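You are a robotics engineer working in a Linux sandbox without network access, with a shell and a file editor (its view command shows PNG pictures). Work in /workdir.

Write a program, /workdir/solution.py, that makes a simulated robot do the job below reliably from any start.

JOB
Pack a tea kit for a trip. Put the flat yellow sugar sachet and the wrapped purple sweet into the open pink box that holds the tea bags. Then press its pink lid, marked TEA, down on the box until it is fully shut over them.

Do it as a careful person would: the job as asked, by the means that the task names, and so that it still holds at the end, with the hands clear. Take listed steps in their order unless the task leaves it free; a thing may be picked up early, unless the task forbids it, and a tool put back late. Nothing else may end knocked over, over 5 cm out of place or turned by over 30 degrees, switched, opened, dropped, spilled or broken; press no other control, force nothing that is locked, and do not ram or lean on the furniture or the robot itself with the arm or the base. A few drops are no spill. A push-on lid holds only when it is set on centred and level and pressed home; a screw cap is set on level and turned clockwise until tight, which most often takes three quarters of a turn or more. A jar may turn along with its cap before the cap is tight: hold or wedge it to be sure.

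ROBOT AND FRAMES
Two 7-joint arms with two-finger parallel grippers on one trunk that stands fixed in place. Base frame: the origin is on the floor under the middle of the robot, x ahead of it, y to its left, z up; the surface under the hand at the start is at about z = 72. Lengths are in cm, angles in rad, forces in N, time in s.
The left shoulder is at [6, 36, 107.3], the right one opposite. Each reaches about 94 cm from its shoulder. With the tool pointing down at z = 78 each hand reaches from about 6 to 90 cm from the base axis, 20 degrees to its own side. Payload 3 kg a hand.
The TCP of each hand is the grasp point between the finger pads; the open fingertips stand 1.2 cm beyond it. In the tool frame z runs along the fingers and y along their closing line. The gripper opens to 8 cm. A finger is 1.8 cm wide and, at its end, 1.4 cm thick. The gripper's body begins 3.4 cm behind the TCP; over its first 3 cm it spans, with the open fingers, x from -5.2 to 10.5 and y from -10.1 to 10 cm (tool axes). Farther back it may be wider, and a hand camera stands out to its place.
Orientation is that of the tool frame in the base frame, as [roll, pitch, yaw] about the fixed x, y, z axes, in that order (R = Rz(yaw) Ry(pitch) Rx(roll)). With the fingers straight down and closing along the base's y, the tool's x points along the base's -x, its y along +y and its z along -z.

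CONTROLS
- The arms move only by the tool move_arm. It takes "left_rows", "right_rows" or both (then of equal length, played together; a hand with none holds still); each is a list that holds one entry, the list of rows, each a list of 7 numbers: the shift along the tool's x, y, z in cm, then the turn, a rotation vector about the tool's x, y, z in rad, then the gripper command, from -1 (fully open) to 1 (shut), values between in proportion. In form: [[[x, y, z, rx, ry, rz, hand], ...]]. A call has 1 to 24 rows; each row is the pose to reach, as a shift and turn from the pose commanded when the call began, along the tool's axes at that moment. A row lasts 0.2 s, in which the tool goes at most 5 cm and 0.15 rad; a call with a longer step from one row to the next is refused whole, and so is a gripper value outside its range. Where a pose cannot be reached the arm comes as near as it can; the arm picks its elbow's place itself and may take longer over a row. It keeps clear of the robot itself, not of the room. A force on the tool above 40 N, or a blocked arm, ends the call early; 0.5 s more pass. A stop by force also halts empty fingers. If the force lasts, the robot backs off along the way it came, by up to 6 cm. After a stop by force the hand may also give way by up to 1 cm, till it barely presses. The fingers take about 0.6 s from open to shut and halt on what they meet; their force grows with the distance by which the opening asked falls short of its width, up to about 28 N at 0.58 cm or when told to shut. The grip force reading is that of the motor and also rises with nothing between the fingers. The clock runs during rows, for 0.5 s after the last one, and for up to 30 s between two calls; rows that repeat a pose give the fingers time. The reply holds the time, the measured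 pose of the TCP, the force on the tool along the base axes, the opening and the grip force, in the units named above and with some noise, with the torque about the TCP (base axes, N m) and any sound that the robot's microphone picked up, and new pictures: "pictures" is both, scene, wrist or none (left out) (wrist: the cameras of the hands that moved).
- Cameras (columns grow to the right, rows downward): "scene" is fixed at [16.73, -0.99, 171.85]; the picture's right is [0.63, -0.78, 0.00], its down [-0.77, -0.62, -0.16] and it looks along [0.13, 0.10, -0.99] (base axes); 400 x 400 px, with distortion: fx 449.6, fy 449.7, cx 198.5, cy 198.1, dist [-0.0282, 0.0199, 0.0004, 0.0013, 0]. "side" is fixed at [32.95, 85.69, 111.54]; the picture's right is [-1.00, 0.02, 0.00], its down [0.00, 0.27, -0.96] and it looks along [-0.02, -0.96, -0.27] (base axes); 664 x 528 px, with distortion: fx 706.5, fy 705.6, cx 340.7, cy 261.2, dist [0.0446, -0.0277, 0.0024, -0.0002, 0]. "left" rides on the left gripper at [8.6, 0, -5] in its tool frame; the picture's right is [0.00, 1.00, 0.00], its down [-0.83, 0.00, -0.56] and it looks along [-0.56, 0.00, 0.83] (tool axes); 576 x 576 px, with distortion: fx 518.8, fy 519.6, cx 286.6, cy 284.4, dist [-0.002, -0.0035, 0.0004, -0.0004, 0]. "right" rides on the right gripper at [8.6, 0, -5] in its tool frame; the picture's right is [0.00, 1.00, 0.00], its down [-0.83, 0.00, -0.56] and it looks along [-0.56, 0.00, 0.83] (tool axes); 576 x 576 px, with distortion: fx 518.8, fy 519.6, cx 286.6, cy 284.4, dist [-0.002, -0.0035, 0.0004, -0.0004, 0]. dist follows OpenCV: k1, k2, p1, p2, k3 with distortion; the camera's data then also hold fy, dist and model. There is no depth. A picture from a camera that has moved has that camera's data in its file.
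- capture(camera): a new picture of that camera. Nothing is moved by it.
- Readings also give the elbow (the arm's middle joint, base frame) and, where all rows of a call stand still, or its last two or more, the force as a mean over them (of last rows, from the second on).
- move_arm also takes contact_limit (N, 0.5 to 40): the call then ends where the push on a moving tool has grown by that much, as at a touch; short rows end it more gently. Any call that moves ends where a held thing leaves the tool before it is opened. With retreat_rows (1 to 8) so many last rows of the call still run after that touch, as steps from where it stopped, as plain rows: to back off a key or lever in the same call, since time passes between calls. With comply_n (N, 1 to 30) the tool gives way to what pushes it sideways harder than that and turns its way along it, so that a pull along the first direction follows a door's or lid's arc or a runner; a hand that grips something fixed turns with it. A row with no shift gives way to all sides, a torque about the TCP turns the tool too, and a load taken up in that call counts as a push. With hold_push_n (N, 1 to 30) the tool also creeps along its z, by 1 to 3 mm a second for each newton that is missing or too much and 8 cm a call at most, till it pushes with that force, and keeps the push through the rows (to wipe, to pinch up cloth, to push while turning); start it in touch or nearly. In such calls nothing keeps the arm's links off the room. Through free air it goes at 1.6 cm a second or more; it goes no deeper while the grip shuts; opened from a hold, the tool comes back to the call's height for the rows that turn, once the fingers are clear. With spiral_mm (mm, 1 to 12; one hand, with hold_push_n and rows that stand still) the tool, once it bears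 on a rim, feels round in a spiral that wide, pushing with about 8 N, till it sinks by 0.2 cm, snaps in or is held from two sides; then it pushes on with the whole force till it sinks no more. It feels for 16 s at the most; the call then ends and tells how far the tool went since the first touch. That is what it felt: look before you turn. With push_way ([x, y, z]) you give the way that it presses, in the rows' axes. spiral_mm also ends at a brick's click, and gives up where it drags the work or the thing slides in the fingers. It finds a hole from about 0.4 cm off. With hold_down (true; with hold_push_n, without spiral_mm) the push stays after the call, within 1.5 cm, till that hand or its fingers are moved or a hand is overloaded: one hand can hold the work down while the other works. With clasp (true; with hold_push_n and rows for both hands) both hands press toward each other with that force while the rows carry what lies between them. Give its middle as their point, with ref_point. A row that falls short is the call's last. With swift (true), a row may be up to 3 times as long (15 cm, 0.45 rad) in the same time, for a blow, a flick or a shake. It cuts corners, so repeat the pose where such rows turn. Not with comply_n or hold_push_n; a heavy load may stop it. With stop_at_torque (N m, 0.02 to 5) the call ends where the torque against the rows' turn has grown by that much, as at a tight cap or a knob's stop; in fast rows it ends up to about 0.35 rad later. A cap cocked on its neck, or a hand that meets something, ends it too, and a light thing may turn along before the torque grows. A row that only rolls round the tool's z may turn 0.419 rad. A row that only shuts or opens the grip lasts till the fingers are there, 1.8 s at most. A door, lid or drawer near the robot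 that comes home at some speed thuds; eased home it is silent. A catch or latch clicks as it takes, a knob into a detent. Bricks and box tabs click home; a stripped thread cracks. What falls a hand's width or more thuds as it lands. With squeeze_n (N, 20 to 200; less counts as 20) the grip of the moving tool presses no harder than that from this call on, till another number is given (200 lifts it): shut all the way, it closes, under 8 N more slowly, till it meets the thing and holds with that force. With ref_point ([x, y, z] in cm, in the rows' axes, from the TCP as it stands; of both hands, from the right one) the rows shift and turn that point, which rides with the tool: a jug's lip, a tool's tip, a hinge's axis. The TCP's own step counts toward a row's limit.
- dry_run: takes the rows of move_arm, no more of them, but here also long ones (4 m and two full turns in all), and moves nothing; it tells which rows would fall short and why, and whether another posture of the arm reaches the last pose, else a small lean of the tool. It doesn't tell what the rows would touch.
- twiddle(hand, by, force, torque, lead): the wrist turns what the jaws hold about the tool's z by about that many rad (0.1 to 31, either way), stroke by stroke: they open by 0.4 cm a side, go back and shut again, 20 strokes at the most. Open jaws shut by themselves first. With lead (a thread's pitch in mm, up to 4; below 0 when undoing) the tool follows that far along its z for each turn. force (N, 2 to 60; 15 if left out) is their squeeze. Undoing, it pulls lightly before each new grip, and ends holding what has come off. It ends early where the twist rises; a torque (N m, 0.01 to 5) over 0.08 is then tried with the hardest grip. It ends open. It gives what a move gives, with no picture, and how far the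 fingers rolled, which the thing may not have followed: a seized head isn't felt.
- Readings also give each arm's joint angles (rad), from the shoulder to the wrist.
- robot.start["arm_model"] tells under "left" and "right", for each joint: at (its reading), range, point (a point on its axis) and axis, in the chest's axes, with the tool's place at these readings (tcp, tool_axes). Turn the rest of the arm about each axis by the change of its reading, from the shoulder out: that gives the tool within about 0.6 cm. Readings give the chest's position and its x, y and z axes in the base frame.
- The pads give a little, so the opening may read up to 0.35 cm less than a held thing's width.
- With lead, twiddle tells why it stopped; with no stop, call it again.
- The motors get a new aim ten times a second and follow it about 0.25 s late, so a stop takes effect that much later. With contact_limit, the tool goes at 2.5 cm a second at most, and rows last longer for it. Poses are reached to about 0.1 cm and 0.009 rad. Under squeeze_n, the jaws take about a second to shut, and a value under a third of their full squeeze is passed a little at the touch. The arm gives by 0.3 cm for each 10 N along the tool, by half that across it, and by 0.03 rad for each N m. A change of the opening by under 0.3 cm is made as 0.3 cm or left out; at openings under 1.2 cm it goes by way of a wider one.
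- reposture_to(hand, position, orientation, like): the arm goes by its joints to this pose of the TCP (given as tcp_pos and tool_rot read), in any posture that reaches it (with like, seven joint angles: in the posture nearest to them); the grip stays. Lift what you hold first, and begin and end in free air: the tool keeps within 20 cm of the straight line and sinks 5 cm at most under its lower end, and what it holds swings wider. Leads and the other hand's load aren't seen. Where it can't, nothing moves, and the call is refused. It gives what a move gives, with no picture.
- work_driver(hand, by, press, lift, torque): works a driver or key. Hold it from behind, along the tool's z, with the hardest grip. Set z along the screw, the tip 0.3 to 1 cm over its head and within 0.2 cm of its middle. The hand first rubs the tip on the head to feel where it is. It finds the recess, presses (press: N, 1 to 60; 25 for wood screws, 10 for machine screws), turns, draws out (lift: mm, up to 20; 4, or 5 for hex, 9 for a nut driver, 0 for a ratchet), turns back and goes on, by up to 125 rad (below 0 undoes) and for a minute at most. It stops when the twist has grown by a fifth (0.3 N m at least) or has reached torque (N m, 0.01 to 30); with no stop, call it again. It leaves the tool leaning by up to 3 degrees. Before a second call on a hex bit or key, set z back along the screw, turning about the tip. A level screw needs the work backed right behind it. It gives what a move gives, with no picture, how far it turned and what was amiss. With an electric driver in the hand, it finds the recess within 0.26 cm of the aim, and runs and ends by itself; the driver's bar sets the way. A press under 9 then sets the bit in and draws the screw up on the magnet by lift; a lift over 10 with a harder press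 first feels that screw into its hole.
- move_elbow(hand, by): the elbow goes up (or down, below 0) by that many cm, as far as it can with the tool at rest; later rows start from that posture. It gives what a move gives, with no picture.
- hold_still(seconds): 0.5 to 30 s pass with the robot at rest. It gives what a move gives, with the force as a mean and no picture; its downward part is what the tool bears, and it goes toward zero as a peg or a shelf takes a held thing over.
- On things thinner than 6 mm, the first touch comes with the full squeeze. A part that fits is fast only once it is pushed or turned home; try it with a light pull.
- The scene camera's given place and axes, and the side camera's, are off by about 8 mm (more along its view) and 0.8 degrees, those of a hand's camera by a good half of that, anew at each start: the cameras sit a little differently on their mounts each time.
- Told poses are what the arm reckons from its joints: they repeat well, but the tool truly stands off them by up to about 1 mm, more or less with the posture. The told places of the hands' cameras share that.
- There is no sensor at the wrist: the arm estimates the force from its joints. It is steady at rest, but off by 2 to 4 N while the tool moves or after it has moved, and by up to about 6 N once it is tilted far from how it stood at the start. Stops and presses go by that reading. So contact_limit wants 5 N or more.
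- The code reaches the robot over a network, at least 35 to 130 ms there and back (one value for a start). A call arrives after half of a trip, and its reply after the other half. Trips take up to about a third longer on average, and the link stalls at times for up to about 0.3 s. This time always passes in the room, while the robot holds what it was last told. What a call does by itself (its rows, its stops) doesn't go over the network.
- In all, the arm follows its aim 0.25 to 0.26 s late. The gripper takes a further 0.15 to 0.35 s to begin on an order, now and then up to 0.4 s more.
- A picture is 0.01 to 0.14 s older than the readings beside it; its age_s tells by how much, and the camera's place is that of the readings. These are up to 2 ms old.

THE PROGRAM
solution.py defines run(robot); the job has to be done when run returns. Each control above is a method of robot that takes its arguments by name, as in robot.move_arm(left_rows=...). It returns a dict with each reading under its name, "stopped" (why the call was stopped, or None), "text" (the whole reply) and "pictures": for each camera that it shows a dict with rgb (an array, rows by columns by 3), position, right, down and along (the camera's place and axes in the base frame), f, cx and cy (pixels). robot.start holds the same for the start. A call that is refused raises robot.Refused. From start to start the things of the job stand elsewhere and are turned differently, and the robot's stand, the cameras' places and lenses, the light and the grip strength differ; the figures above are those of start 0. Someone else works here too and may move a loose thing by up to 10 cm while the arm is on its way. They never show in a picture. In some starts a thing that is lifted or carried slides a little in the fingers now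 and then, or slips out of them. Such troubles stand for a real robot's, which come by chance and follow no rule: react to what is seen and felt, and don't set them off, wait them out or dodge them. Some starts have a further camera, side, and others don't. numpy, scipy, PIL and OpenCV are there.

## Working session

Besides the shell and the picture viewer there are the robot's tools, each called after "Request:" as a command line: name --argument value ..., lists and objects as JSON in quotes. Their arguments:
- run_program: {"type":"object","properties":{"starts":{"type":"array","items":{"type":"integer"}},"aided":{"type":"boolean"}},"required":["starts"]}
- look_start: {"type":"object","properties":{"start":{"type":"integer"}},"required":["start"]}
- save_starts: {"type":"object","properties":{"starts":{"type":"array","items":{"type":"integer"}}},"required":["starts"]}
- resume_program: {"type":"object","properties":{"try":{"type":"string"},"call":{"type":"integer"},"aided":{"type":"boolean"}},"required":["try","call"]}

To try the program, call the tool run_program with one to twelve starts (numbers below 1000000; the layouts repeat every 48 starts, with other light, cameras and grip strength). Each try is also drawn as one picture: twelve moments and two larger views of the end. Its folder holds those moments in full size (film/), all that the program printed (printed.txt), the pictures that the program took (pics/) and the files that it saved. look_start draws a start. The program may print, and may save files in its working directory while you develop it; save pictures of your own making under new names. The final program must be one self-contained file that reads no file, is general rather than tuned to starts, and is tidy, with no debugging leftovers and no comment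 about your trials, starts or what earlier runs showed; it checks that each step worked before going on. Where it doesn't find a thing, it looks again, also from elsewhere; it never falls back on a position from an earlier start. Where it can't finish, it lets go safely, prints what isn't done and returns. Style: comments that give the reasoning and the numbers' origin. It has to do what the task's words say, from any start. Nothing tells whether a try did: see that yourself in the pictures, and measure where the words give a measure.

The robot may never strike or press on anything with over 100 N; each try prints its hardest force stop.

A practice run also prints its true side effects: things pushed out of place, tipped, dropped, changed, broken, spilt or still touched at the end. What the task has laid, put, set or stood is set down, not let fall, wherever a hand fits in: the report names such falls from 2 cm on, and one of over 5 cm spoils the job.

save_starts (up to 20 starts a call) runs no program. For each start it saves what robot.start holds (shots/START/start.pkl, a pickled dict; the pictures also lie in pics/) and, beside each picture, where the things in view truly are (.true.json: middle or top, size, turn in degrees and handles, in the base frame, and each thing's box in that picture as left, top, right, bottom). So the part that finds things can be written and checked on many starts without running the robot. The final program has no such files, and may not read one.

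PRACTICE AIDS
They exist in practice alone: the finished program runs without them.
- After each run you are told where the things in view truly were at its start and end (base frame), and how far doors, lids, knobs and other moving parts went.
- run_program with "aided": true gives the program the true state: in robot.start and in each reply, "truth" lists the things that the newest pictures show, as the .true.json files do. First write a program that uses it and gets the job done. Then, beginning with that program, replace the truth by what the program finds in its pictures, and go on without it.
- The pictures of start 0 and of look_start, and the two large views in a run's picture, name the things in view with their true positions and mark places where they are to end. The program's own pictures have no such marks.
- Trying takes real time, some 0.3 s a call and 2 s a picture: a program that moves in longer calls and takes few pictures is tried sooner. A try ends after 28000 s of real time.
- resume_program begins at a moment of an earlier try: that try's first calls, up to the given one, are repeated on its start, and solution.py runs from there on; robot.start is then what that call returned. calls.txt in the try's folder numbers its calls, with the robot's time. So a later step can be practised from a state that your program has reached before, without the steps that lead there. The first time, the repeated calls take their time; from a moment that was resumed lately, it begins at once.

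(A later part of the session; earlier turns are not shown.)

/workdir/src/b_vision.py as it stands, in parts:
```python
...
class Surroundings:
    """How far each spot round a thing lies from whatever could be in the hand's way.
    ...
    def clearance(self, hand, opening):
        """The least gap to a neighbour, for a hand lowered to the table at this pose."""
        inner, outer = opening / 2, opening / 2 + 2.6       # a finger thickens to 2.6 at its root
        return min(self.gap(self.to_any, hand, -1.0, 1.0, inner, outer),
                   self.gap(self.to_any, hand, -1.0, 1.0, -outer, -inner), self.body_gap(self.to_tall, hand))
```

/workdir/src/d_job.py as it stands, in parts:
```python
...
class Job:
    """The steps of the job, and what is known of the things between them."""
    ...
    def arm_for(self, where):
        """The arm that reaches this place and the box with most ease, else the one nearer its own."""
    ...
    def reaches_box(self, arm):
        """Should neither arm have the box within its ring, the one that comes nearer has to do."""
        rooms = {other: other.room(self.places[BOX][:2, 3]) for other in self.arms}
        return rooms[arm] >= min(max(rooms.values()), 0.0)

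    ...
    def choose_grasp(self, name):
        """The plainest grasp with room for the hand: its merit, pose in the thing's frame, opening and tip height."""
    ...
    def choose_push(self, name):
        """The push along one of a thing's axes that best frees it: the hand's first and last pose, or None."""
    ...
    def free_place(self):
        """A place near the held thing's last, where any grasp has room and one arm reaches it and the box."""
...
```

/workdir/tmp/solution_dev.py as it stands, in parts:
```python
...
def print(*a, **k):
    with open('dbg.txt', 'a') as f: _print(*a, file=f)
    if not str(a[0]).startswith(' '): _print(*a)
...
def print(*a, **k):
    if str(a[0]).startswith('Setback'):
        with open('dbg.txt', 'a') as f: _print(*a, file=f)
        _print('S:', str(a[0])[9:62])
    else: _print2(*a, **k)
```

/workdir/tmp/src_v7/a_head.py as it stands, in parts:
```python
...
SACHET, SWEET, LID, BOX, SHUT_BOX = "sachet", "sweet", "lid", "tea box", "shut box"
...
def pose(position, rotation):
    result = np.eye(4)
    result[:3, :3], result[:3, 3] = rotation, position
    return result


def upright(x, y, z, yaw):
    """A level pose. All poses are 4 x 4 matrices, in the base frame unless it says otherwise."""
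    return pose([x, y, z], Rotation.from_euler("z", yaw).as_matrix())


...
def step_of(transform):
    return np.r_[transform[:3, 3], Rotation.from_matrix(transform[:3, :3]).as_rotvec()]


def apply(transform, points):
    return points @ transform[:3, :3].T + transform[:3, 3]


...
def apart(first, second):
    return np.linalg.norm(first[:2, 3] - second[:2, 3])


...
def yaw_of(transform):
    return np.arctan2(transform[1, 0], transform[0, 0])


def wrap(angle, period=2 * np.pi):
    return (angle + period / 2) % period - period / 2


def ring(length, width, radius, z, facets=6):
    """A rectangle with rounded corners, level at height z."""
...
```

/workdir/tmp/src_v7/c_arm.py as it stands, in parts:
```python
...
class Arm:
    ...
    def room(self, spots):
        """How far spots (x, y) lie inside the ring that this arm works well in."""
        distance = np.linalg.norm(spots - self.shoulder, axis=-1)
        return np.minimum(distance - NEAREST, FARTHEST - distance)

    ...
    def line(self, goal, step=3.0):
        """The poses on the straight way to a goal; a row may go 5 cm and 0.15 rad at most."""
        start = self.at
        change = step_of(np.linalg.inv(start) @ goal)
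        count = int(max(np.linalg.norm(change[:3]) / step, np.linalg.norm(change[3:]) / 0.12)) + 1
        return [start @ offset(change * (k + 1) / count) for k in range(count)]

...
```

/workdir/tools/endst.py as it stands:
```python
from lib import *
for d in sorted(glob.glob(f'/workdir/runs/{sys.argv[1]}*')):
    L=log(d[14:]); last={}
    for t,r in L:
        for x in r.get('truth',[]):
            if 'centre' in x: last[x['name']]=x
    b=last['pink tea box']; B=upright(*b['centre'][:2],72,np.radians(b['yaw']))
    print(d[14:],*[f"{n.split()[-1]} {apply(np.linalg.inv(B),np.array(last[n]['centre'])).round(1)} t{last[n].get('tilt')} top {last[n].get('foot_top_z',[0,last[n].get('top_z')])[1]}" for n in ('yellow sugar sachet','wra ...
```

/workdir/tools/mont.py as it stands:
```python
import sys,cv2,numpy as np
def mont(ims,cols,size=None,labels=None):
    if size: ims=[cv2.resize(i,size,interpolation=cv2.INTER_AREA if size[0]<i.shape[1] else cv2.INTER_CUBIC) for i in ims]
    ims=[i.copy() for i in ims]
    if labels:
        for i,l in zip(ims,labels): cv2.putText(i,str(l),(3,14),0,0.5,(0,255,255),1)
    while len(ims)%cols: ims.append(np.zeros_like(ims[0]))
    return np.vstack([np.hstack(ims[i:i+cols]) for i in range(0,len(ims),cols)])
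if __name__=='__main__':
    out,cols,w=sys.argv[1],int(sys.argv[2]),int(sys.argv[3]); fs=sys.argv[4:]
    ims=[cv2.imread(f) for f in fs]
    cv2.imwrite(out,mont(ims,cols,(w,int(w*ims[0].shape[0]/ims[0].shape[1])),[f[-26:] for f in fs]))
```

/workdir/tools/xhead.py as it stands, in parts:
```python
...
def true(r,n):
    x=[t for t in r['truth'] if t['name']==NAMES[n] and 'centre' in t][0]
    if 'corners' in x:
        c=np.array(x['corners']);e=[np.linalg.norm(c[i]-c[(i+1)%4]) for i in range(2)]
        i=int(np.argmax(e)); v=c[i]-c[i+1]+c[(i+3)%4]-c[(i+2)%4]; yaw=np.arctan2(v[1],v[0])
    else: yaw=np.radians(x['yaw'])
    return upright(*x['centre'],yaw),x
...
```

Request:
run_program --starts '[35,38,83,86,131,8,18,10,11]' --aided true

```text
start 35: the program ran to its end; ended at 313 s after 179 calls; force stops 0; side effects: none; picture: runs/045_start35/film.png
truly, at the start (base frame, cm): yellow sugar sachet middle [45.0, -10.0, 72.3]; pink tea box top [42.6, 7.9, 72.3], turned -170.0 degrees; wrapped sweet middle [52.5, 18.4, 72.5], turned 153.0 degrees; pink tea box middle [42.6, 7.9, 74.3], turned -170.0 degrees; pink tea box lid middle [44.0, 29.0, 72.5], turned -90.0 degrees; gold-banded cup middle [59.2, 27.9, 75.5], turned 165.0 degrees; gold-banded cup middle [61.6, 17.6, 75.5], turned 175.0 degrees; tea bag middle [42.6, 7.9, 74.4]; tea bag middle [42.6, 7.9, 73.6]; pink sugar box lid middle [66.5, -5.0, 76.5], turned 28.0 degrees; tea bag middle [42.6, 7.9, 72.8]; pink sugar box middle [66.5, -5.0, 74.3], turned 28.0 degrees; sponge middle [62.0, -28.0, 73.6]; small paper scrap middle [75.4, 42.7, 72.1], its own corners [[74.9, 43.8, 72.1], [74.9, 41.6, 72.1], [75.9, 41.6, 72.1], [75.9, 43.8, 72.0]], 100% lying open; water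 bottle middle [75.0, -31.0, 82.6], turned -90.0 degrees
truly, at the end (base frame, cm): yellow sugar sachet middle [42.4, 7.9, 75.1]; pink tea box top [42.6, 7.9, 72.3], turned -170.0 degrees; wrapped sweet middle [40.4, 8.7, 75.2], turned 78.0 degrees; pink tea box middle [42.6, 7.9, 74.3], turned -170.0 degrees; teaspoon middle [65.0, -46.0, 72.7], turned 3.0 degrees; teaspoon middle [64.0, -41.0, 72.7], turned -1.0 degrees
truly, parts that move: kettle base contact slides from 0 (shut) to 4 (open) mm: -0 at the start, -0 to -0 on the way, -0 at the end
S: the sweet has to be laid down and taken anew.
Done: the sachet and the sweet are in the tea box and its lid is shut.

start 38: the program ran to its end; ended at 321 s after 186 calls; force stops 0; side effects: none; picture: runs/045_start38/film.png
truly, at the start (base frame, cm): yellow sugar sachet middle [40.0, -15.0, 72.3]; pink tea box top [27.2, 14.9, 72.3], turned -137.0 degrees; wrapped sweet middle [29.9, -27.1, 72.5], turned -24.0 degrees; pink tea box middle [27.2, 14.9, 74.3], turned -137.0 degrees; lid middle [70.0, -36.0, 93.0], turned -90.0 degrees; gold-banded cup middle [54.2, 22.9, 75.5], turned 165.0 degrees; pink sugar box lid middle [61.5, -10.0, 76.5], turned 28.0 degrees; gold-banded cup middle [56.6, 12.6, 75.5], turned 175.0 degrees; pink sugar box middle [61.5, -10.0, 74.3], turned 28.0 degrees; water bottle middle [70.0, -36.0, 82.6], turned -90.0 degrees; small paper scrap middle [70.4, 37.7, 72.1], its own corners [[69.9, 38.8, 72.1], [69.9, 36.6, 72.1], [70.9, 36.6, 72.1], [70.9, 38.8, 72.0]], 100% lying open; pink tea box lid middle [39.0, 24.0, 72.5], turned -90.0 degrees; kettle base contact middle [81.5, -13.0, 74.6], slid to -0.0 (shut 0.0, open 0.4); sponge middle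 [57.0, -33.0, 73.6]; black kettle base middle [81.5, -13.0, 73.2], turned -90.0 degrees; black napkin holder middle [72.5, 6.5, 75.7], turned -140.0 degrees
truly, at the end (base frame, cm): yellow sugar sachet middle [27.2, 14.9, 75.0]; pink tea box top [27.2, 14.9, 72.3], turned -137.0 degrees; wrapped sweet middle [25.2, 14.5, 75.3], turned 99.0 degrees; pink tea box middle [27.2, 14.9, 74.3], turned -137.0 degrees; teaspoon middle [60.0, -51.0, 72.7], turned 3.0 degrees; teaspoon middle [59.0, -46.0, 72.7], turned -1.0 degrees; lid middle [70.0, -36.0, 93.0], turned -90.0 degrees; sponge middle [57.0, -33.0, 73.6]; water bottle middle [70.0, -36.0, 82.6], turned -90.0 degrees; clear zip bag middle [68.1, 80.5, 72.9]
truly, parts that move: kettle base contact slides from 0 (shut) to 4 (open) mm: -0 at the start, -0 to -0 on the way, -0 at the end
S: the sweet has to be laid down and taken anew.
Done: the sachet and the sweet are in the tea box and its lid is shut.

start 83: the program ran to its end; ended at 318 s after 178 calls; force stops 0; side effects: none; picture: runs/045_start83/film.png
truly, at the start (base frame, cm): yellow sugar sachet middle [45.0, -10.0, 72.3]; pink tea box top [42.6, 7.9, 72.3], turned -170.0 degrees; wrapped sweet middle [52.5, 18.4, 72.5], turned 153.0 degrees; pink tea box middle [42.6, 7.9, 74.3], turned -170.0 degrees; gold-banded cup middle [59.2, 27.8, 75.5], turned 165.0 degrees; tea bag middle [42.6, 7.9, 74.4]; pink sugar box lid middle [66.5, -5.0, 76.5], turned 28.0 degrees; tea bag middle [42.6, 7.9, 73.6]; pink tea box lid middle [44.0, 29.0, 72.5], turned -90.0 degrees; tea bag middle [42.6, 7.9, 72.8]; pink sugar box middle [66.5, -5.0, 74.3], turned 28.0 degrees; small paper scrap middle [75.4, 42.7, 72.1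], its own corners [[74.9, 43.8, 72.1], [74.9, 41.6, 72.1], [75.9, 41.6, 72.1], [75.9, 43.8, 72.0]], 100% lying open; gold-banded cup middle [61.6, 17.6, 75.5], turned 175.0 degrees; lid middle [75.0, -31.0, 93.0], turned -90.0 degrees; sponge middle [62.0, -28.0, 73.6]; water bottle middle [75.0, -31.0, 82.6], turned -90.0 degrees
truly, at the end (base frame, cm): yellow sugar sachet middle [42.6, 7.7, 75.0]; pink tea box top [42.7, 7.7, 72.3], turned -170.0 degrees; wrapped sweet middle [40.7, 8.4, 75.3], turned 68.0 degrees; pink tea box middle [42.7, 7.7, 74.3], turned -170.0 degrees; teaspoon middle [65.0, -46.0, 72.7], turned 3.0 degrees; teaspoon middle [64.0, -41.0, 72.7], turned -1.0 degrees
truly, parts that move: kettle base contact slides from 0 (shut) to 4 (open) mm: -0 at the start, -0 to -0 on the way, -0 at the end
S: the sweet has to be laid down and taken anew.
Done: the sachet and the sweet are in the tea box and its lid is shut.

start 86: the program ran to its end; ended at 335 s after 191 calls; force stops 0; side effects: none; picture: runs/045_start86/film.png
truly, at the start (base frame, cm): yellow sugar sachet middle [40.0, -15.0, 72.3]; pink tea box top [27.2, 14.9, 72.3], turned -137.0 degrees; wrapped sweet middle [29.9, -27.1, 72.5], turned -24.0 degrees; pink tea box middle [27.2, 14.9, 74.3], turned -137.0 degrees; pink sugar box lid middle [61.5, -10.0, 76.5], turned 28.0 degrees; gold-banded cup middle [54.2, 22.8, 75.5], turned 165.0 degrees; pink sugar box middle [61.5, -10.0, 74.3], turned 28.0 degrees; pink tea box lid middle [39.0, 24.0, 72.5], turned -90.0 degrees; gold-banded cup middle [56.6, 12.6, 75.5], turned 175.0 degrees; water bottle middle [70.0, -36.0, 82.6], turned -90.0 degrees; sponge middle [57.0, -33.0, 73.6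]; small paper scrap middle [70.4, 37.7, 72.1], its own corners [[69.9, 38.8, 72.1], [69.9, 36.6, 72.1], [70.9, 36.6, 72.1], [70.9, 38.8, 72.0]], 100% lying open; tea bag middle [27.2, 14.9, 74.4]; tea bag middle [27.2, 14.9, 73.6]; kettle base contact middle [81.5, -13.0, 74.6], slid to -0.0 (shut 0.0, open 0.4); black kettle base middle [81.5, -13.0, 73.2], turned -90.0 degrees
truly, at the end (base frame, cm): yellow sugar sachet middle [27.7, 14.3, 75.3]; pink tea box top [27.4, 14.7, 72.3], turned -137.0 degrees; wrapped sweet middle [25.6, 14.5, 75.3], turned 108.0 degrees; pink tea box middle [27.4, 14.7, 74.3], turned -137.0 degrees; teaspoon middle [60.0, -51.0, 72.7], turned 3.0 degrees; teaspoon middle [59.0, -46.0, 72.7], turned -1.0 degrees; sponge middle [57.0, -33.0, 73.6]
truly, parts that move: kettle base contact slides from 0 (shut) to 4 (open) mm: -0 at the start, -0 to -0 on the way, -0 at the end
S: the sweet has to be laid down and taken anew.
Done: the sachet and the sweet are in the tea box and its lid is shut.

start 131: the program ran to its end; ended at 327 s after 195 calls; force stops 0; side effects: none; picture: runs/045_start131/film.png
truly, at the start (base frame, cm): yellow sugar sachet middle [45.0, -10.0, 72.3]; pink tea box top [42.6, 7.9, 72.3], turned -170.0 degrees; wrapped sweet middle [52.5, 18.4, 72.5], turned 153.0 degrees; pink tea box middle [42.6, 7.9, 74.3], turned -170.0 degrees; pink tea box lid middle [44.0, 29.0, 72.5], turned -90.0 degrees; gold-banded cup middle [59.2, 27.8, 75.5], turned 165.0 degrees; pink sugar box lid middle [66.5, -5.0, 76.5], turned 28.0 degrees; tea bag middle [42.6, 7.9, 74.4]; pink sugar box middle [66.5, -5.0, 74.3], turned 28.0 degrees; gold-banded cup middle [61.6, 17.6, 75.5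], turned 175.0 degrees; lid middle [75.0, -31.0, 93.0], turned -90.0 degrees; sponge middle [62.0, -28.0, 73.6]; water bottle middle [75.0, -31.0, 82.6], turned -90.0 degrees
truly, at the end (base frame, cm): yellow sugar sachet middle [42.5, 7.9, 75.2]; pink tea box top [42.6, 7.9, 72.3], turned -169.0 degrees; wrapped sweet middle [40.0, 8.4, 75.0], turned 75.0 degrees; pink tea box middle [42.6, 7.9, 74.3], turned -169.0 degrees; teaspoon middle [65.0, -46.0, 72.7], turned 3.0 degrees; teaspoon middle [64.0, -41.0, 72.7], turned -1.0 degrees
truly, parts that move: kettle base contact slides from 0 (shut) to 4 (open) mm: -0 at the start, -0 to -0 on the way, -0 at the end
S: the sweet has to be laid down and taken anew.
Done: the sachet and the sweet are in the tea box and its lid is shut.

start 8: the program ran to its end; ended at 403 s after 223 calls; force stops 0; side effects: none; picture: runs/045_start8/film.png
truly, at the start (base frame, cm): yellow sugar sachet middle [40.0, -20.0, 72.3]; pink tea box top [28.2, 19.8, 72.3], turned 142.0 degrees; wrapped sweet middle [53.3, -18.6, 72.5], turned 99.0 degrees; pink tea box middle [28.2, 19.8, 74.3], turned 142.0 degrees; pink sugar box lid middle [61.5, -15.0, 76.5], turned 28.0 degrees; pink sugar box middle [61.5, -15.0, 74.3], turned 28.0 degrees; lid middle [70.0, -41.0, 93.0], turned -90.0 degrees; gold-banded cup middle [54.2, 17.8, 75.5], turned 165.0 degrees; gold-banded cup middle [56.6, 7.6, 75.5], turned 175.0 degrees; water bottle middle [70.0, -41.0, 82.6], turned -90.0 degrees; small paper scrap middle [70.4, 32.7, 72.1], its own corners [[69.9, 33.8, 72.1], [69.9, 31.6, 72.1], [70.9, 31.6, 72.1], [70.9, 33.8, 72.0]], 100% lying open; sponge middle [57.0, -38.0, 73.6]; black napkin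 holder middle [72.5, 1.5, 75.7], turned -140.0 degrees; pink tea box lid middle [39.0, 19.0, 72.5], turned -90.0 degrees; kettle base contact middle [81.5, -18.0, 74.6], slid to -0.0 (shut 0.0, open 0.4); black kettle base middle [81.5, -18.0, 73.2], turned -90.0 degrees
truly, at the end (base frame, cm): yellow sugar sachet middle [28.1, 19.7, 75.1]; pink tea box top [28.1, 19.8, 72.3], turned 142.0 degrees; wrapped sweet middle [29.3, 17.5, 75.0], turned 10.0 degrees; pink tea box middle [28.1, 19.8, 74.3], turned 142.0 degrees; lid middle [70.0, -41.0, 93.0], turned -90.0 degrees; teaspoon middle [60.0, -56.0, 72.7], turned 3.0 degrees; teaspoon middle [59.0, -51.0, 72.7], turned -1.0 degrees; sponge middle [57.0, -38.0, 73.6]; water bottle middle [70.0, -41.0, 82.6], turned -90.0 degrees
truly, parts that move: kettle base contact slides from 0 (shut) to 4 (open) mm: -0 at the start, -0 to -0 on the way, -0 at the end
S: the sweet has to be laid down and taken anew.
S: the lid has to be laid down and taken anew.
S: the right arm was stopped: stopped in row 2 (right ha
Done: the sachet and the sweet are in the tea box and its lid is shut.

start 18: the program ran to its end; ended at 349 s after 193 calls; force stops 0; side effects: none; picture: runs/045_start18/film.png
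truly, at the start (base frame, cm): yellow sugar sachet middle [40.0, -5.0, 72.3]; pink tea box top [32.9, 13.6, 72.3], turned -169.0 degrees; wrapped sweet middle [50.9, 14.7, 72.5], turned 138.0 degrees; pink tea box middle [32.9, 13.6, 74.3], turned -169.0 degrees; pink tea box lid middle [39.0, 34.0, 72.5], turned -90.0 degrees; pink sugar box lid middle [61.5, 0.0, 76.5], turned 28.0 degrees; gold-banded cup middle [54.2, 32.9, 75.5], turned 165.0 degrees; pink sugar box middle [61.5, 0.0, 74.3], turned 28.0 degrees; tea bag middle [32.9, 13.6, 74.4]; gold-banded cup middle [56.6, 22.6, 75.5], turned 175.0 degrees; sponge middle [57.0, -23.0, 73.6]; water bottle middle [70.0, -26.0, 82.6], turned -90.0 degrees; small paper scrap middle [70.4, 47.7, 72.1], its own corners [[69.9, 48.8, 72.1], [69.9, 46.6, 72.1], [70.9, 46.6, 72.1], [70.9, 48.8, 72.0]], 100% lying open; black napkin holder middle [72.5, 16.5, 75.7], turned -140.0 degrees
truly, at the end (base frame, cm): yellow sugar sachet middle [32.9, 13.6, 75.0]; pink tea box top [32.9, 13.6, 72.3], turned -169.0 degrees; wrapped sweet middle [31.1, 14.4, 75.4], turned 71.0 degrees; pink tea box middle [32.9, 13.6, 74.3], turned -169.0 degrees; gold-banded cup middle [54.2, 32.9, 75.5], turned 165.0 degrees; teaspoon middle [60.0, -41.0, 72.7], turned 3.0 degrees; teaspoon middle [59.0, -36.0, 72.7], turned -1.0 degrees; small paper scrap middle [70.4, 47.7, 72.1], its own corners [[69.9, 48.8, 72.1], [69.9, 46.6, 72.1], [70.9, 46.6, 72.1], [70.9, 48.8, 72.0]], 100% lying open
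truly, parts that move: kettle base contact slides from 0 (shut) to 4 (open) mm: -0 at the start, -0 to -0 on the way, -0 at the end
S: the sweet has to be laid down and taken anew.
Done: the sachet and the sweet are in the tea box and its lid is shut.

start 10: the program ran to its end; ended at 247 s after 142 calls; force stops 0; side effects: none; picture: runs/045_start10/film.png
truly, at the start (base frame, cm): yellow sugar sachet middle [40.0, -10.0, 72.3]; pink tea box top [27.3, 21.0, 72.3], turned -162.0 degrees; wrapped sweet middle [53.2, 9.8, 72.5], turned 24.0 degrees; pink tea box middle [27.3, 21.0, 74.3], turned -162.0 degrees; pink sugar box lid middle [61.5, -5.0, 76.5], turned 28.0 degrees; pink tea box lid middle [39.0, 29.0, 72.5], turned -90.0 degrees; gold-banded cup middle [56.6, 17.6, 75.5], turned 175.0 degrees; pink sugar box middle [61.5, -5.0, 74.3], turned 28.0 degrees; gold-banded cup middle [54.2, 27.9, 75.5], turned 165.0 degrees; tea bag middle [27.3, 21.0, 74.4]; tea bag middle [27.3, 21.0, 73.6]; tea bag middle [27.3, 21.0, 72.8]; black napkin holder middle [72.5, 11.5, 75.7], turned -140.0 degrees; sponge middle [57.0, -28.0, 73.6]; small paper scrap middle [70.4, 42.7, 72.1], its own corners [[69.9, 43.8, 72.1], [69.9, 41.6, 72.1], [70.9, 41.6, 72.1], [70.9, 43.8, 72.0]], 100% lying open; kettle base contact middle [81.5, -8.0, 74.6], slid to -0.0 (shut 0.0, open 0.4)
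truly, at the end (base frame, cm): yellow sugar sachet middle [27.2, 21.1, 75.0]; pink tea box top [27.2, 21.1, 72.3], turned -163.0 degrees; wrapped sweet middle [25.5, 21.7, 75.4], turned 80.0 degrees; pink tea box middle [27.2, 21.1, 74.3], turned -163.0 degrees; teaspoon middle [60.0, -46.0, 72.7], turned 3.0 degrees; gold-banded cup middle [54.2, 27.9, 75.5], turned 165.0 degrees
truly, parts that move: kettle base contact slides from 0 (shut) to 4 (open) mm: -0 at the start, -0 to -0 on the way, -0 at the end
Done: the sachet and the sweet are in the tea box and its lid is shut.

start 11: the program ran to its end; ended at 259 s after 140 calls; force stops 0; side effects: none; picture: runs/045_start11/film.png
truly, at the start (base frame, cm): yellow sugar sachet middle [45.0, -10.0, 72.3]; pink tea box top [50.3, 2.3, 72.3], turned -22.0 degrees; wrapped sweet middle [40.8, 17.7, 72.5], turned -24.0 degrees; pink tea box middle [50.3, 2.3, 74.3], turned -22.0 degrees; pink sugar box lid middle [66.5, -5.0, 76.5], turned 28.0 degrees; gold-banded cup middle [59.2, 27.9, 75.5], turned 165.0 degrees; water bottle middle [75.0, -31.0, 82.6], turned -90.0 degrees; pink sugar box middle [66.5, -5.0, 74.3], turned 28.0 degrees; pink tea box lid middle [44.0, 29.0, 72.5], turned -90.0 degrees; gold-banded cup middle [61.6, 17.6, 75.5], turned 175.0 degrees; kettle base contact middle [86.5, -8.0, 74.6], slid to -0.0 (shut 0.0, open 0.4); sponge middle [62.0, -28.0, 73.6]; black kettle base middle [86.5, -8.0, 73.2], turned -90.0 degrees; tea bag middle [50.3, 2.3, 74.4]; tea bag middle [50.3, 2.3, 73.6]; tea bag middle [50.3, 2.3, 72.8]
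truly, at the end (base frame, cm): yellow sugar sachet middle [50.3, 2.3, 75.0]; pink tea box top [50.2, 2.4, 72.3], turned -22.0 degrees; wrapped sweet middle [51.3, 0.8, 75.4], turned -140.0 degrees; pink tea box middle [50.2, 2.4, 74.3], turned -22.0 degrees; teaspoon middle [65.0, -46.0, 72.7], turned 3.0 degrees
truly, parts that move: kettle base contact slides from 0 (shut) to 4 (open) mm: -0 at the start, -0 to -0 on the way, -0 at the end
Done: the sachet and the sweet are in the tea box and its lid is shut.
```

```bash
cd /workdir/tools; python3 endst.py 045 | cut -c1-170; cd ..; for s in 35 83 131 8 18 10 11 38; do echo == $s; grep -A4 "survey sweet" runs/045_start$s/dbg.txt | grep -E "options|grasp" | head -2 | cut -c1-150; grep -E "^  grip|aside" runs/045_start$s/dbg.txt | cut -c1-40 | tr '\n' '|'; echo; done
```

```text
045_start10 | sachet [-0. -0.  3.] tNone top 75.5 | sweet [ 1.5 -1.1  3.4] t30 top 76.8 | lid [-0.  -0.   4.5] t0 top 77.0
045_start11 | sachet [ 0.1 -0.1  3. ] tNone top 75.5 | sweet [ 1.6 -1.1  3.4] t30 top 76.8 | lid [-0.   0.   4.5] t0 top 77.0
045_start131 | sachet [ 0.1 -0.   3.2] tNone top 76.0 | sweet [ 2.5 -1.   3. ] t20 top 76.0 | lid [0.  0.  4.5] t0 top 77.0
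045_start18 | sachet [0. 0. 3.] tNone top 75.5 | sweet [ 1.6 -1.1  3.4] t31 top 76.7 | lid [0.  0.  4.5] t0 top 77.0
045_start35 | sachet [ 0.2 -0.   3.1] tNone top 75.8 | sweet [ 2.  -1.2  3.2] t28 top 76.6 | lid [ 0.  -0.   4.5] t0 top 77.0
045_start38 | sachet [0. 0. 3.] tNone top 75.5 | sweet [ 1.7 -1.1  3.3] t31 top 76.6 | lid [0.  0.  4.5] t0 top 77.0
045_start8 | sachet [-0.1  0.1  3.1] tNone top 75.6 | sweet [-2.4  1.1  3. ] t162 top 75.8 | lid [0.  0.  4.5] t0 top 77.0
045_start83 | sachet [ 0.1 -0.   3. ] tNone top 75.5 | sweet [ 1.8 -1.   3.3] t31 top 76.6 | lid [ 0.  -0.   4.5] t0 top 77.0
045_start86 | sachet [0.1 0.5 3.3] tNone top 76.0 | sweet [ 1.5 -1.1  3.3] t23 top 76.6 | lid [0.  0.  4.5] t0 top 77.0
== 35
  options (-2.04, 0.09, 0.18) (-1.79, -0.55, 0.18) (-2.29, -0.68, 0.18) (-2.64, -0.71, 0.18) (-2.89, -1.21, 0.18)
  grasp [ 0.   -2.04] 0.09
  grip 1.16 0.7 [ 44.86 -10.1   73.39]|  grip 3.94 20.0 [52.45 18.48 73.34]|  aside [46.1 18.4] -1.0|  grip 1.51 20.1 [45.9  18.57 73.76]|  grip 7.34 19.8 [43.97 28.92 73.34]|
== 83
  options (-2.04, 0.09, 0.18) (-2.29, 0.04, 0.18) (-1.79, -0.56, 0.18) (-2.64, -0.56, 0.18) (0.85, -0.91, 0.18)
  grasp [ 0.   -2.04] 0.09
  grip 1.45 1.2 [44.91 -9.99 73.34]|  grip 3.95 19.8 [52.58 18.41 73.31]|  aside [46.1 18.4] -0.76|  grip 1.54 19.6 [45.91 18.46 73.39]|  grip 7.34 20.5 [44.02 29.01 73.34]|
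== 131
  options (-2.04, -0.41, 0.18) (-2.29, -0.69, 0.18) (-2.64, -0.7, 0.18) (-1.79, -1.01, 0.18) (0.85, -1.29, 0.18)
  grasp [ 0.   -2.04] -0.41
  grip 0.84 1.4 [ 44.75 -10.14  73.39]|  grip 3.96 18.0 [52.5  18.33 73.42]|  aside [48.4 16.7] -0.82|  grip 1.54 15.8 [48.37 16.66 73.44]|  grip 7.37 17.6 [43.99 28.88 73.39]|
== 8
  options (-0.85, -0.32, 0.18) (-0.5, -0.34, 0.55) (-1.1, -0.38, 0.18) (0.0, -0.4, 0.55) (3.14, -0.44, 0.55)
  grasp [ 0.   -0.85] -0.32
  grip 1.26 0.8 [ 40.02 -19.91  73.38]|  grip 3.86 16.2 [ 53.4  -18.62  73.33]|  aside [ 48.5 -19.4] 1.33|  grip 1.51 17.6 [ 50.45 -16.25  73.8 ]|  grip 7.35 18.9 [38.97 16.32 73.43]|  aside [39.8 12.7] 1.18|  grip 7.35 17.8 [39.72 12.68 73.41]|  grip 7.35 18.4 [38.46 12.78 73.42]|
== 18
  options (-0.85, 0.19, 0.18) (-1.1, 0.12, 0.18) (-2.04, 0.1, 0.18) (-1.35, 0.05, 0.18) (-1.79, 0.04, 0.18)
  grasp [ 0.   -0.85] 0.19
  grip 1.44 0.9 [40.   -5.01 73.42]|  grip 3.89 16.7 [50.97 14.59 73.33]|  aside [46.9 10.6] 2.0|  grip 1.55 16.2 [46.93 10.83 73.42]|  grip 7.34 16.5 [39.01 33.95 73.38]|
== 10
  options (-2.89, 0.24, 0.18) (-2.64, 0.17, 0.18) (-2.29, 0.14, 0.18) (-1.79, 0.06, 0.18) (-2.04, 0.03, 0.18)
  grasp [ 0.   -2.89] 0.24
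  grip 1.4 1.8 [40.04 -9.94 73.33]|  grip 1.54 17.2 [53.11  9.85 73.37]|  grip 7.35 16.4 [38.99 29.05 73.42]|
== 11
  options (3.14, 0.38, 0.18) (0.0, 0.35, 0.18) (2.89, 0.33, 0.18) (-2.89, 0.32, 0.18) (0.25, 0.3, 0.18)
  grasp [0.   3.14] 0.38
  grip 1.46 0.8 [44.98 -9.92 73.41]|  grip 1.54 20.1 [40.77 17.77 73.36]|  grip 7.35 20.8 [43.92 29.02 73.41]|
== 38
  options (0.0, 0.37, 0.18) (3.14, 0.37, 0.18) (0.25, 0.31, 0.18) (2.89, 0.31, 0.18) (-0.25, 0.3, 0.18)
  grasp [0. 0.] 0.37
  grip 1.4 0.9 [ 40.12 -14.97  73.42]|  grip 1.54 18.2 [ 29.94 -27.14  73.37]|  aside [ 35.5 -22.3] 1.39|  grip 1.54 18.3 [ 35.54 -22.32  73.38]|  grip 7.36 18.1 [38.95 24.1  73.41]|
```

```bash
cd /workdir; cat tools/feas.py | head -30; cat tools/lib.py | head -30; python3 - <<'E'
import glob,re,numpy as np,pickle
seen={}
for f in sorted(glob.glob('/workdir/shots/*/start.pkl')):
    s=int(f.split('/')[-2]); 
    if s%48 in seen: continue
    import json
    T=[]
    for j in glob.glob(f'/workdir/shots/{s}/pics/*.true.json'):
        d=json.load(open(j)); T+= d if isinstance(d,list) else d.get('things',[])
    seen[s%48]=T
print(sorted(seen))
pickle.dump(seen,open('/workdir/tmp/layouts.pkl','wb'))
E
```

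```text
from lib import *
from summ import truth
def rect(x0,x1,y0,y1,s=0.25): return np.array([[x,y] for x in np.arange(x0,x1+1e-6,s) for y in np.arange(y0,y1+1e-6,s)])
BODY=np.vstack([rect(-2.6,2.6,-10.1,10.1),rect(-5.2,10.5,-1.75,1.75)])
def sd_box(p,c,yaw,l,w,r):
    R=np.array([[np.cos(yaw),np.sin(yaw)],[-np.sin(yaw),np.cos(yaw)]]); q=abs((p-c)@R.T)-[l/2-r,w/2-r]
    return np.linalg.norm(np.maximum(q,0),axis=1)+np.minimum(q.max(1),0)-r
def clear(T,S,box,op):
    p=apply(T,np.c_[BODY,np.zeros(len(BODY))])[:,:2]
    d=[sd_box(p,S+[21.5,5],np.radians(28),10,7.4,1.5).min()]
    for c,h in (((15.6,37.4),(10.3,38.9)),((18.0,27.5),(12.6,28.0))):
        d.append(np.linalg.norm(p-S-c,axis=1).min()-3.3); d.append(np.linalg.norm(p-S-h,axis=1).min()-0.7)
    f=rect(-1.05,1.05,op/2,op/2+2.6); f=np.vstack([f,-f]); p=apply(T,np.c_[f,np.zeros(len(f))])[:,:2]
    return min(d), sd_box(p,box[:2,3],yaw_of(box),9.2,6.6,1.2).min()
for s in range(32):
    T={t['name']:t for t in truth(s)}; S=np.array(T['yellow sugar sachet']['centre'][:2])
    P=lambda n: upright(*T[n]['centre'][:2],72,np.radians(T[n]['yaw']))
    box=P('pink tea box'); sw=P('wrapped sweet'); lid=upright(*(S+[-1,39]),72,-np.pi/2); sa=upright(*S,72,np.radians(35))
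    o=f'{s:2d}'
    for n,w,op in (('sach',sa,3.5),('sweet',sw,4),('lid',lid,8)):
        c=[clear(w@upright(0,0,0,f),S,box,op) for f in (0,np.pi)]
        o+=f' | {n} {c[0][0]:4.1f} {c[1][0]:4.1f} f{c[0][1]:4.1f}'
    if max(clear(sw@upright(0,0,0,f),S,box,4)[0] for f in (0,np.pi))<0.7:
        o+='  '+' '.join(f"{a}:{max(clear(sw@upright(0,0,0,f+a),S,box,5)[0] for f in (0,np.pi)):.1f}" for a in (-1.25,-0.9,-0.5,-0.25,0.25,0.5,0.9,1.25,1.57))
    if clear(lid,S,box,8)[1]<0.5: o+='  lid '+' '.join(f"{a}:{clear(lid@upright(a,0,0,0),S,box,8)[1]:.1f}" for a in (-3,-1.5,1.5,3))
    print(o)
import glob,pickle,sys
exec(''.join(open(f).read() for f in sorted(glob.glob('/workdir/src/[a-z]_*.py'))))
sys.path.insert(0,'/workdir/tools')
from mont import mont
def log(run):
    run=sorted(glob.glob(f'/workdir/runs/{run}*'))[0]
    return [(e[0],e[-1]) if len(e)==2 else (e[0],e[2]) for e in pickle.load(open(run+'/log.pkl','rb'))]
def pics(run,h):
    return [(t,r,r['pictures'][h]) for t,r in log(run) if h in (r.get('pictures') or {})]
def overlay(sh):
    im=sh.rgb[...,::-1].astype(np.uint8).copy()
    for m,c in ((sh.masks[BOX],(0,255,0)),(sh.masks[SWEET],(0,0,255)),(sh.masks[SACHET],(255,128,0))):
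        e=m&~ndimage.binary_erosion(m); im[e]=c
    return im
def draw(im,sh,name,T,c=(0,255,255)):
    cv2.polylines(im,[cv2.convexHull(sh.project(apply(T,SHAPES[name])).round().astype(np.int32))],True,c,1)
def hand(r,h):
    return pose(r[h+'_tcp_pos'],Rotation.from_euler('xyz',r[h+'_tool_rot']).as_matrix())@FINGERS_DOWN
np.set_printoptions(suppress=True,precision=3,linewidth=170)
def mounts(run):
    import re
    run=sorted(glob.glob(f'/workdir/runs/{run}*'))[0]; out={}
    for m in re.finditer(r'mount (\w+) \[([^\]]*)\]',open((glob.glob(run+'/dbg.txt')+[run+'/printed.txt'])[0]).read()):
        out[m[1]]=offset(np.array(m[2].split(','),float))
    return out
def shot_of(run,i,L=None):
    L=L or log(run); r=L[i][1]; h=[c for c in r['pictures']][0]
    if h=='scene': return Shot(r['pictures'][h]),None
    H=hand(r,h); M=mounts(run).get(h)
    return Shot(r['pictures'][h],None if M is None else H@M),H
[0, 1, 2, 3, 4, 5, 6, 7, 8, 9, 10, 11, 12, 13, 14, 15, 16, 17, 18, 19, 20, 21, 22, 23, 24, 25, 26, 27, 28, 29, 30, 31]
```

```bash
cd /workdir/tools; cat > mc0.py <<'E'
from lib import *
import pickle
seen=pickle.load(open('../tmp/layouts.pkl','rb'))
def sd_box(p,c,yaw,l,w,r):
    R=np.array([[np.cos(yaw),np.sin(yaw)],[-np.sin(yaw),np.cos(yaw)]]); q=abs((p-c)@R.T)-[l/2-r,w/2-r]
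    return np.linalg.norm(np.maximum(q,0),axis=-1)+np.minimum(q.max(-1),0)-r
rows=[]
for s,T in seen.items():
    T={t['name']:t for t in T if 'centre' in t}
    S=np.array(T['yellow sugar sachet']['centre'][:2]); b=T['pink tea box']; w=T['wrapped sweet']
    rows.append([*S,*(b['centre'][:2]-S),*(w['centre'][:2]-S),*b['centre'][:2],*w['centre'][:2]])
rows=np.array(rows); print(np.unique(rows[:,:2].round(),axis=0).tolist()); print(rows.min(0),rows.max(0))
S=rows[0,:2]
for n,t in {t['name']+str(round(t['centre'][1])):t for t in seen[0] if 'centre' in t}.items(): print(n,np.round(t['centre'][:2]-S,1),t.get('size'),t.get('yaw'),t.get('handles'))
import cv2
im=np.full((600,600,3),255,np.uint8)
P=lambda p:(int(300-p[1]*6),int(330-p[0]*6))
for r in rows: cv2.circle(im,P(r[2:4]),6,(200,0,200),-1); cv2.circle(im,P(r[4:6]),4,(200,0,0),-1); cv2.line(im,P(r[2:4]),P(r[4:6]),(220,220,220))
for p in ((0,0),(-1,39),(21.5,5),(16.6,27.6),(14.2,37.9),(17,-18)): cv2.circle(im,P(p),22,(0,0,0),1)
cv2.imwrite('../tmp/a.png',im)
print('box-sweet min',np.linalg.norm(rows[:,2:4]-rows[:,4:6],axis=1).min(),'sachet-sweet',np.linalg.norm(rows[:,4:6],axis=1).min(),'sachet-box',np.linalg.norm(rows[:,2:4],axis=1).min(),'lid-box',np.linalg.norm(rows[:,2:4]-[-1,39],axis=1).min())
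E
python3 mc0.py | cut -c1-200
```

```text
[[35.0, -15.0], [35.0, -10.0], [35.0, -5.0], [40.0, -20.0], [40.0, -15.0], [40.0, -10.0], [40.0, -5.0], [45.0, -15.0], [45.0, -10.0], [45.0, -5.0], [55.0, -15.0]]
[ 35.  -20.  -13.3   9.1 -15.2 -12.5  23.8  -5.7  22.8 -27.3] [55.  -5.   7.8 39.8 13.4 30.5 60.5 24.6 56.3 20.5]
yellow sugar sachet-10 [0. 0.] None None None
wrapped sweet-12 [13.4 -2.4] [3.6, 2.0, 1.1] -89.0 None
pink tea box2 [-13.3  11.6] [9.2, 6.6, 4.6] -101.0 None
gold-banded cup28 [14.2 37.8] [9.5, 6.6, 7.0] 165.0 [[50.3, 28.9, 76.3]]
gold-banded cup18 [16.6 27.6] [9.5, 6.6, 7.0] 175.0 [[52.6, 18.0, 76.3]]
pink tea box lid29 [-1. 39.] [10.0, 7.4, 1.1] -90.0 None
pink sugar box lid-5 [21.5  5. ] [10.0, 7.4, 1.1] 28.0 None
sponge-28 [ 17. -18.] None None None
water bottle-31 [ 30. -21.] [6.4, 6.4, 21.3] -90.0 None
pink sugar box-5 [21.5  5. ] [9.2, 6.6, 4.6] 28.0 None
black napkin holder12 [32.5 21.5] [9.6, 7.7, 7.4] -140.0 None
small paper scrap43 [30.4 52.7] None None None
teaspoon-41 [ 19. -31.] [14.0, 2.9, 1.4] -1.0 [[57.1, -41.0, 72.7]]
tea bag2 [-13.3  11.6] None None None
kettle base contact-8 [41.5  2. ] None None None
box-sweet min 9.178235124467014 sachet-sweet 8.159656855530137 sachet-box 12.137956994486343 lid-box 10.829589096544707
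```

View /workdir/tmp/a.png

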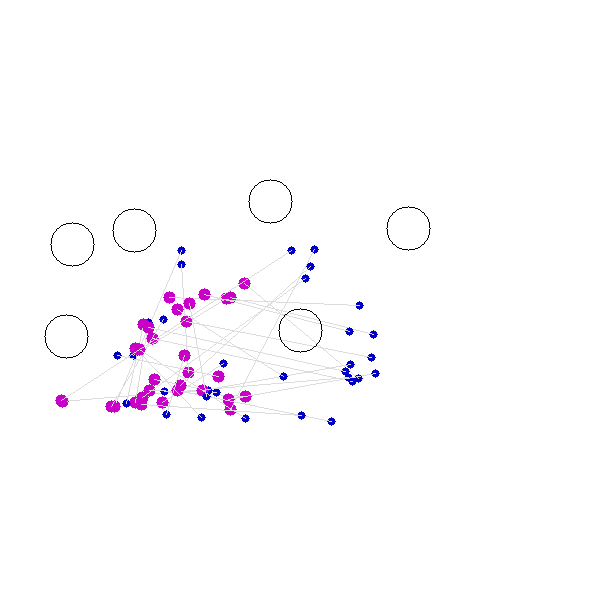

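```bash
cd /workdir/tools; cat > mc.py <<'E'
import sys,builtins
from lib import *
import lib
from multiprocessing import Pool
lib.print=lambda *a,**k:None
def sd_box(p,c,yaw,l,w,r):
    R=np.array([[np.cos(yaw),np.sin(yaw)],[-np.sin(yaw),np.cos(yaw)]]); q=abs((p-c)@R.T)-[l/2-r,w/2-r]
    return np.linalg.norm(np.maximum(q,0),axis=-1)+np.minimum(q.max(-1),0)-r
def fixed(p,S):
    tall=[np.linalg.norm(p-S-c,axis=-1)-3.3 for c in ((15.6,37.4),(18.0,27.5),(30,-21))]
    tall+=[sd_box(p,S+h,np.radians(a),3.2,1.0,0.4) for h,a in (((11.2,38.7),165),((13.4,27.9),175))]
    tall+=[sd_box(p,S+[32.5,21.5],np.radians(-140),9.6,7.7,0.1)]
    low=[sd_box(p,S+[21.5,5],np.radians(28),10,7.4,1.5),sd_box(p,S+[17,-18],np.radians(110),9,6,0.3),np.linalg.norm(p-S-[41.5,2],axis=-1)-8.8,sd_box(p,S+[19.5,-33.5],0,15,8,0.3)]
    return np.min(tall,0),np.min(tall+low,0)
DIM={BOX:(9.2,6.6,1.2),LID:(10,7.4,1.5),SACHET:(10,1.8,.1),SWEET:(3.6,2,.1)}
def sd(p,n,T): return sd_box(p,T[:2,3],yaw_of(T),*DIM[n])
class A(Arm):
    def __init__(s,side):
        s.side=side; s.sign=1. if side=='left' else -1.; s.shoulder=np.array([6,36*s.sign]); s.w=1.5
    width=property(lambda s:s.w)
def sim(seed):
    rng=np.random.default_rng(seed)
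    S=np.array([rng.choice([35,40,40,45,45,50,55.]),rng.choice([-20,-15,-10,-5.])])
    P={SACHET:upright(*S,72,np.radians(35)),LID:upright(*(S+[-1,39]),72,-np.pi/2)}
    for n,lo,hi,g in ((BOX,(-14,8),(9,41),2.0),(SWEET,(-16,-14),(14,32),1.5)):
        while True:
            T=upright(*(S+rng.uniform(lo,hi)),72,rng.uniform(-np.pi,np.pi)); p=apply(T,ring(*DIM[n],0))[:,:2]; p=np.vstack([p,(p+np.roll(p,1,0))/2,T[None,:2,3]])
            if T[0,3]>22.5 and min(fixed(p,S)[1].min(),*(sd(p,m,U).min() for m,U in P.items()))>g: break
        P[n]=T
    job=Job.__new__(Job); job.arms=[A('left'),A('right')]; job.places=dict(P); job.first_seen={BOX:P[BOX][:2,3]}; job.failed=[]; job.arm=None
    job.arm=job.arm_for(P[BOX]); out=[]; bad=0
    for name in (SACHET,SWEET,LID):
        job.first_seen[name]=P[name][:2,3]
        for k in range(6):
            job.arm=job.arm_for(job.places[name]); W=job.places[name]
            ar=Surroundings.__new__(Surroundings); t=np.arange(-40,40,0.2); ar.spots=np.dstack(np.meshgrid(t,t))+W[:2,3]
            tall,anyy=fixed(ar.spots,S)
            edge=22-np.linalg.norm(ar.spots-W[:2,3],axis=-1)
            seen=np.maximum(edge,22-np.linalg.norm(ar.spots-P[BOX][:2,3],axis=-1))
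            ar.to_tall=np.minimum(tall-0.3,seen).astype(np.float32); ar.to_any=np.minimum(np.min([anyy]+[sd(ar.spots,m,U) for m,U in job.places.items() if m!=name],0)-0.3,edge).astype(np.float32)
            job.around=ar
            merit,grasp,opening,tips=job.choose_grasp(name); room=job.arm.room(W[:2,3]); turn=abs(wrap(step_of(grasp)[5],np.pi))
            gap=ar.clearance(W@grasp,opening)
            out.append(f'{name} {job.arm.side[0]} r{room:.0f} m{merit:.1f} g{gap:.1f} s{grasp[0,3]:.1f} t{turn:.1f}')
            if room<-1.5: bad=1
            push=job.choose_push(name) if merit<-0.4 else None
            if push:
                job.failed.append(push[0]); d=(push[1]-push[0])[:3,3]; job.places[name]=pose(W[:3,3]+d*(1-1.1/np.linalg.norm(d)),W[:3,:3]); out.append('PUSH'); continue
            if gap<-0.4: bad=1; out.append('HIT'); break
            if (name==SWEET and turn>0.6) or abs(grasp[0,3])>1.2 or not job.reaches_box(job.arm):
                job.holding=name; job.held=upright(-grasp[0,3]*grasp[0,0],0,-1.4,0); job.arm.w={LID:7.35,SACHET:1.4,SWEET:3.9 if turn>0.6 else 1.5}[name]
                pl=job.free_place()
                if name==SWEET and turn>0.6: pl=pl@upright(0,0,0,-step_of(grasp)[5])
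                out.append(f'aside {apart(pl,W):.0f}'); job.places[name]=pl; continue
            del job.places[name]; break
        else: bad=1
    return bad,seed,S,P[BOX][:2,3].round(1),P[SWEET][:2,3].round(1),out
if __name__=='__main__':
    R=Pool(8).map(sim,range(int(sys.argv[1]),int(sys.argv[2])))
    print(len(R),'bad',sum(r[0] for r in R),'push',sum('PUSH' in r[5] for r in R),'steps',np.bincount([len(r[5]) for r in R]))
    for r in [r for r in R if r[0]][:12]: print(*r[1:5],'; '.join(r[5])[:330])
E
nproc; time python3 mc.py 0 600
```

```text
2
600 bad 14 push 2 steps [  0   0   0 519   9  64   2   3   0   0   0   0   0   0   3]
9 [40. -5.] [32.6 22.9] [45.5 23.1] sachet r r15 m0.4 g11.4 s0.0 t0.0; sweet r r6 m0.2 g0.5 s0.0 t0.5; lid l r2 m0.2 g0.2 s0.0 t0.0; aside 1; lid l r1 m0.4 g1.0 s0.0 t0.0; aside 0; lid l r1 m0.4 g1.0 s0.0 t0.0; aside 0; lid l r1 m0.4 g1.0 s0.0 t0.0; aside 0; lid l r1 m0.4 g1.0 s0.0 t0.0; aside 0; lid l r1 m0.4 g1.0 s0.0 t0.0; aside 0
27 [ 35. -10.] [28.2  2. ] [46.9 12.3] sachet l r23 m0.4 g4.8 s0.0 t0.0; sweet l r16 m-0.7 g-0.7 s0.0 t0.0; HIT; lid r r6 m0.2 g0.2 s0.0 t0.0
35 [ 35. -15.] [23.2 -7. ] [46.2  8.3] sachet l r18 m0.4 g5.0 s0.0 t0.0; sweet l r18 m-0.9 g-0.7 s0.0 t0.5; HIT; lid r r11 m0.2 g0.2 s0.0 t0.0
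208 [55. -5.] [56.7  9.9] [66.8 17.3] sachet l r13 m0.4 g6.5 s0.0 t0.0; sweet l r13 m-0.6 g-0.4 s0.0 t0.9; PUSH; sweet l r16 m-0.8 g-0.6 s0.0 t0.8; HIT; lid l r17 m0.2 g0.2 s0.0 t0.0
385 [ 55. -15.] [54.4 -1.3] [67.7  7.3] sachet l r6 m0.4 g4.6 s0.0 t0.0; sweet l r9 m-0.9 g-0.7 s0.0 t0.8; HIT; lid l r18 m0.2 g0.2 s0.0 t0.0
405 [40. -5.] [30.7 26. ] [42.1  3.4] sachet r r15 m0.4 g3.6 s0.0 t0.0; sweet r r22 m0.4 g9.6 s0.0 t0.0; lid l r2 m0.2 g0.2 s0.0 t0.0; aside 1; lid l r1 m0.4 g1.0 s0.0 t0.0; aside 0; lid l r1 m0.4 g1.0 s0.0 t0.0; aside 0; lid l r1 m0.4 g1.0 s0.0 t0.0; aside 0; lid l r1 m0.4 g1.0 s0.0 t0.0; aside 0; lid l r1 m0.4 g1.0 s0.0 t0.0; aside 0
427 [ 55. -10.] [49.1 12. ] [63.3 16.9] sachet l r10 m0.4 g11.4 s0.0 t0.0; sweet l r17 m-0.8 g-0.6 s0.0 t0.5; HIT; lid l r18 m0.2 g0.2 s0.0 t0.0
459 [40. -5.] [34.9 13.5] [53.5 16.1] sachet r r15 m0.4 g10.2 s0.0 t0.0; sweet r r6 m-0.6 g-0.6 s0.0 t0.2; HIT; lid l r2 m0.2 g0.2 s0.0 t0.0
464 [ 40. -10.] [27.2 13.9] [49.5 21.2] sachet r r12 m0.4 g11.4 s0.0 t0.0; sweet r r5 m-1.1 g-0.8 s0.0 t1.1; HIT; lid r r4 m0.2 g0.2 s0.0 t0.0
465 [40. -5.] [29.8 26.5] [29.7 16.1] sachet r r15 m0.4 g11.4 s0.0 t0.0; sweet r r20 m0.4 g2.6 s0.0 t0.0; lid l r2 m0.2 g0.2 s0.0 t0.0; aside 1; lid l r1 m0.4 g1.0 s0.0 t0.0; aside 0; lid l r1 m0.4 g1.0 s0.0 t0.0; aside 0; lid l r1 m0.4 g1.0 s0.0 t0.0; aside 0; lid l r1 m0.4 g1.0 s0.0 t0.0; aside 0; lid l r1 m0.4 g1.0 s0.0 t0.0; aside 0
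497 [ 40. -15.] [42.4 10.5] [53.9  6.7] sachet l r16 m0.4 g11.4 s0.0 t0.0; sweet l r21 m-1.3 g-1.3 s0.0 t0.2; HIT; lid l r4 m0.2 g0.2 s0.0 t0.0
501 [55. -5.] [55.7 16.8] [64.8 26.7] sachet l r13 m0.4 g11.4 s0.0 t0.0; sweet l r17 m-0.8 g-0.7 s0.0 t0.2; HIT; lid l r17 m0.2 g0.2 s0.0 t0.0
real	2m41.972s
user	5m11.428s
sys	0m4.530s
```

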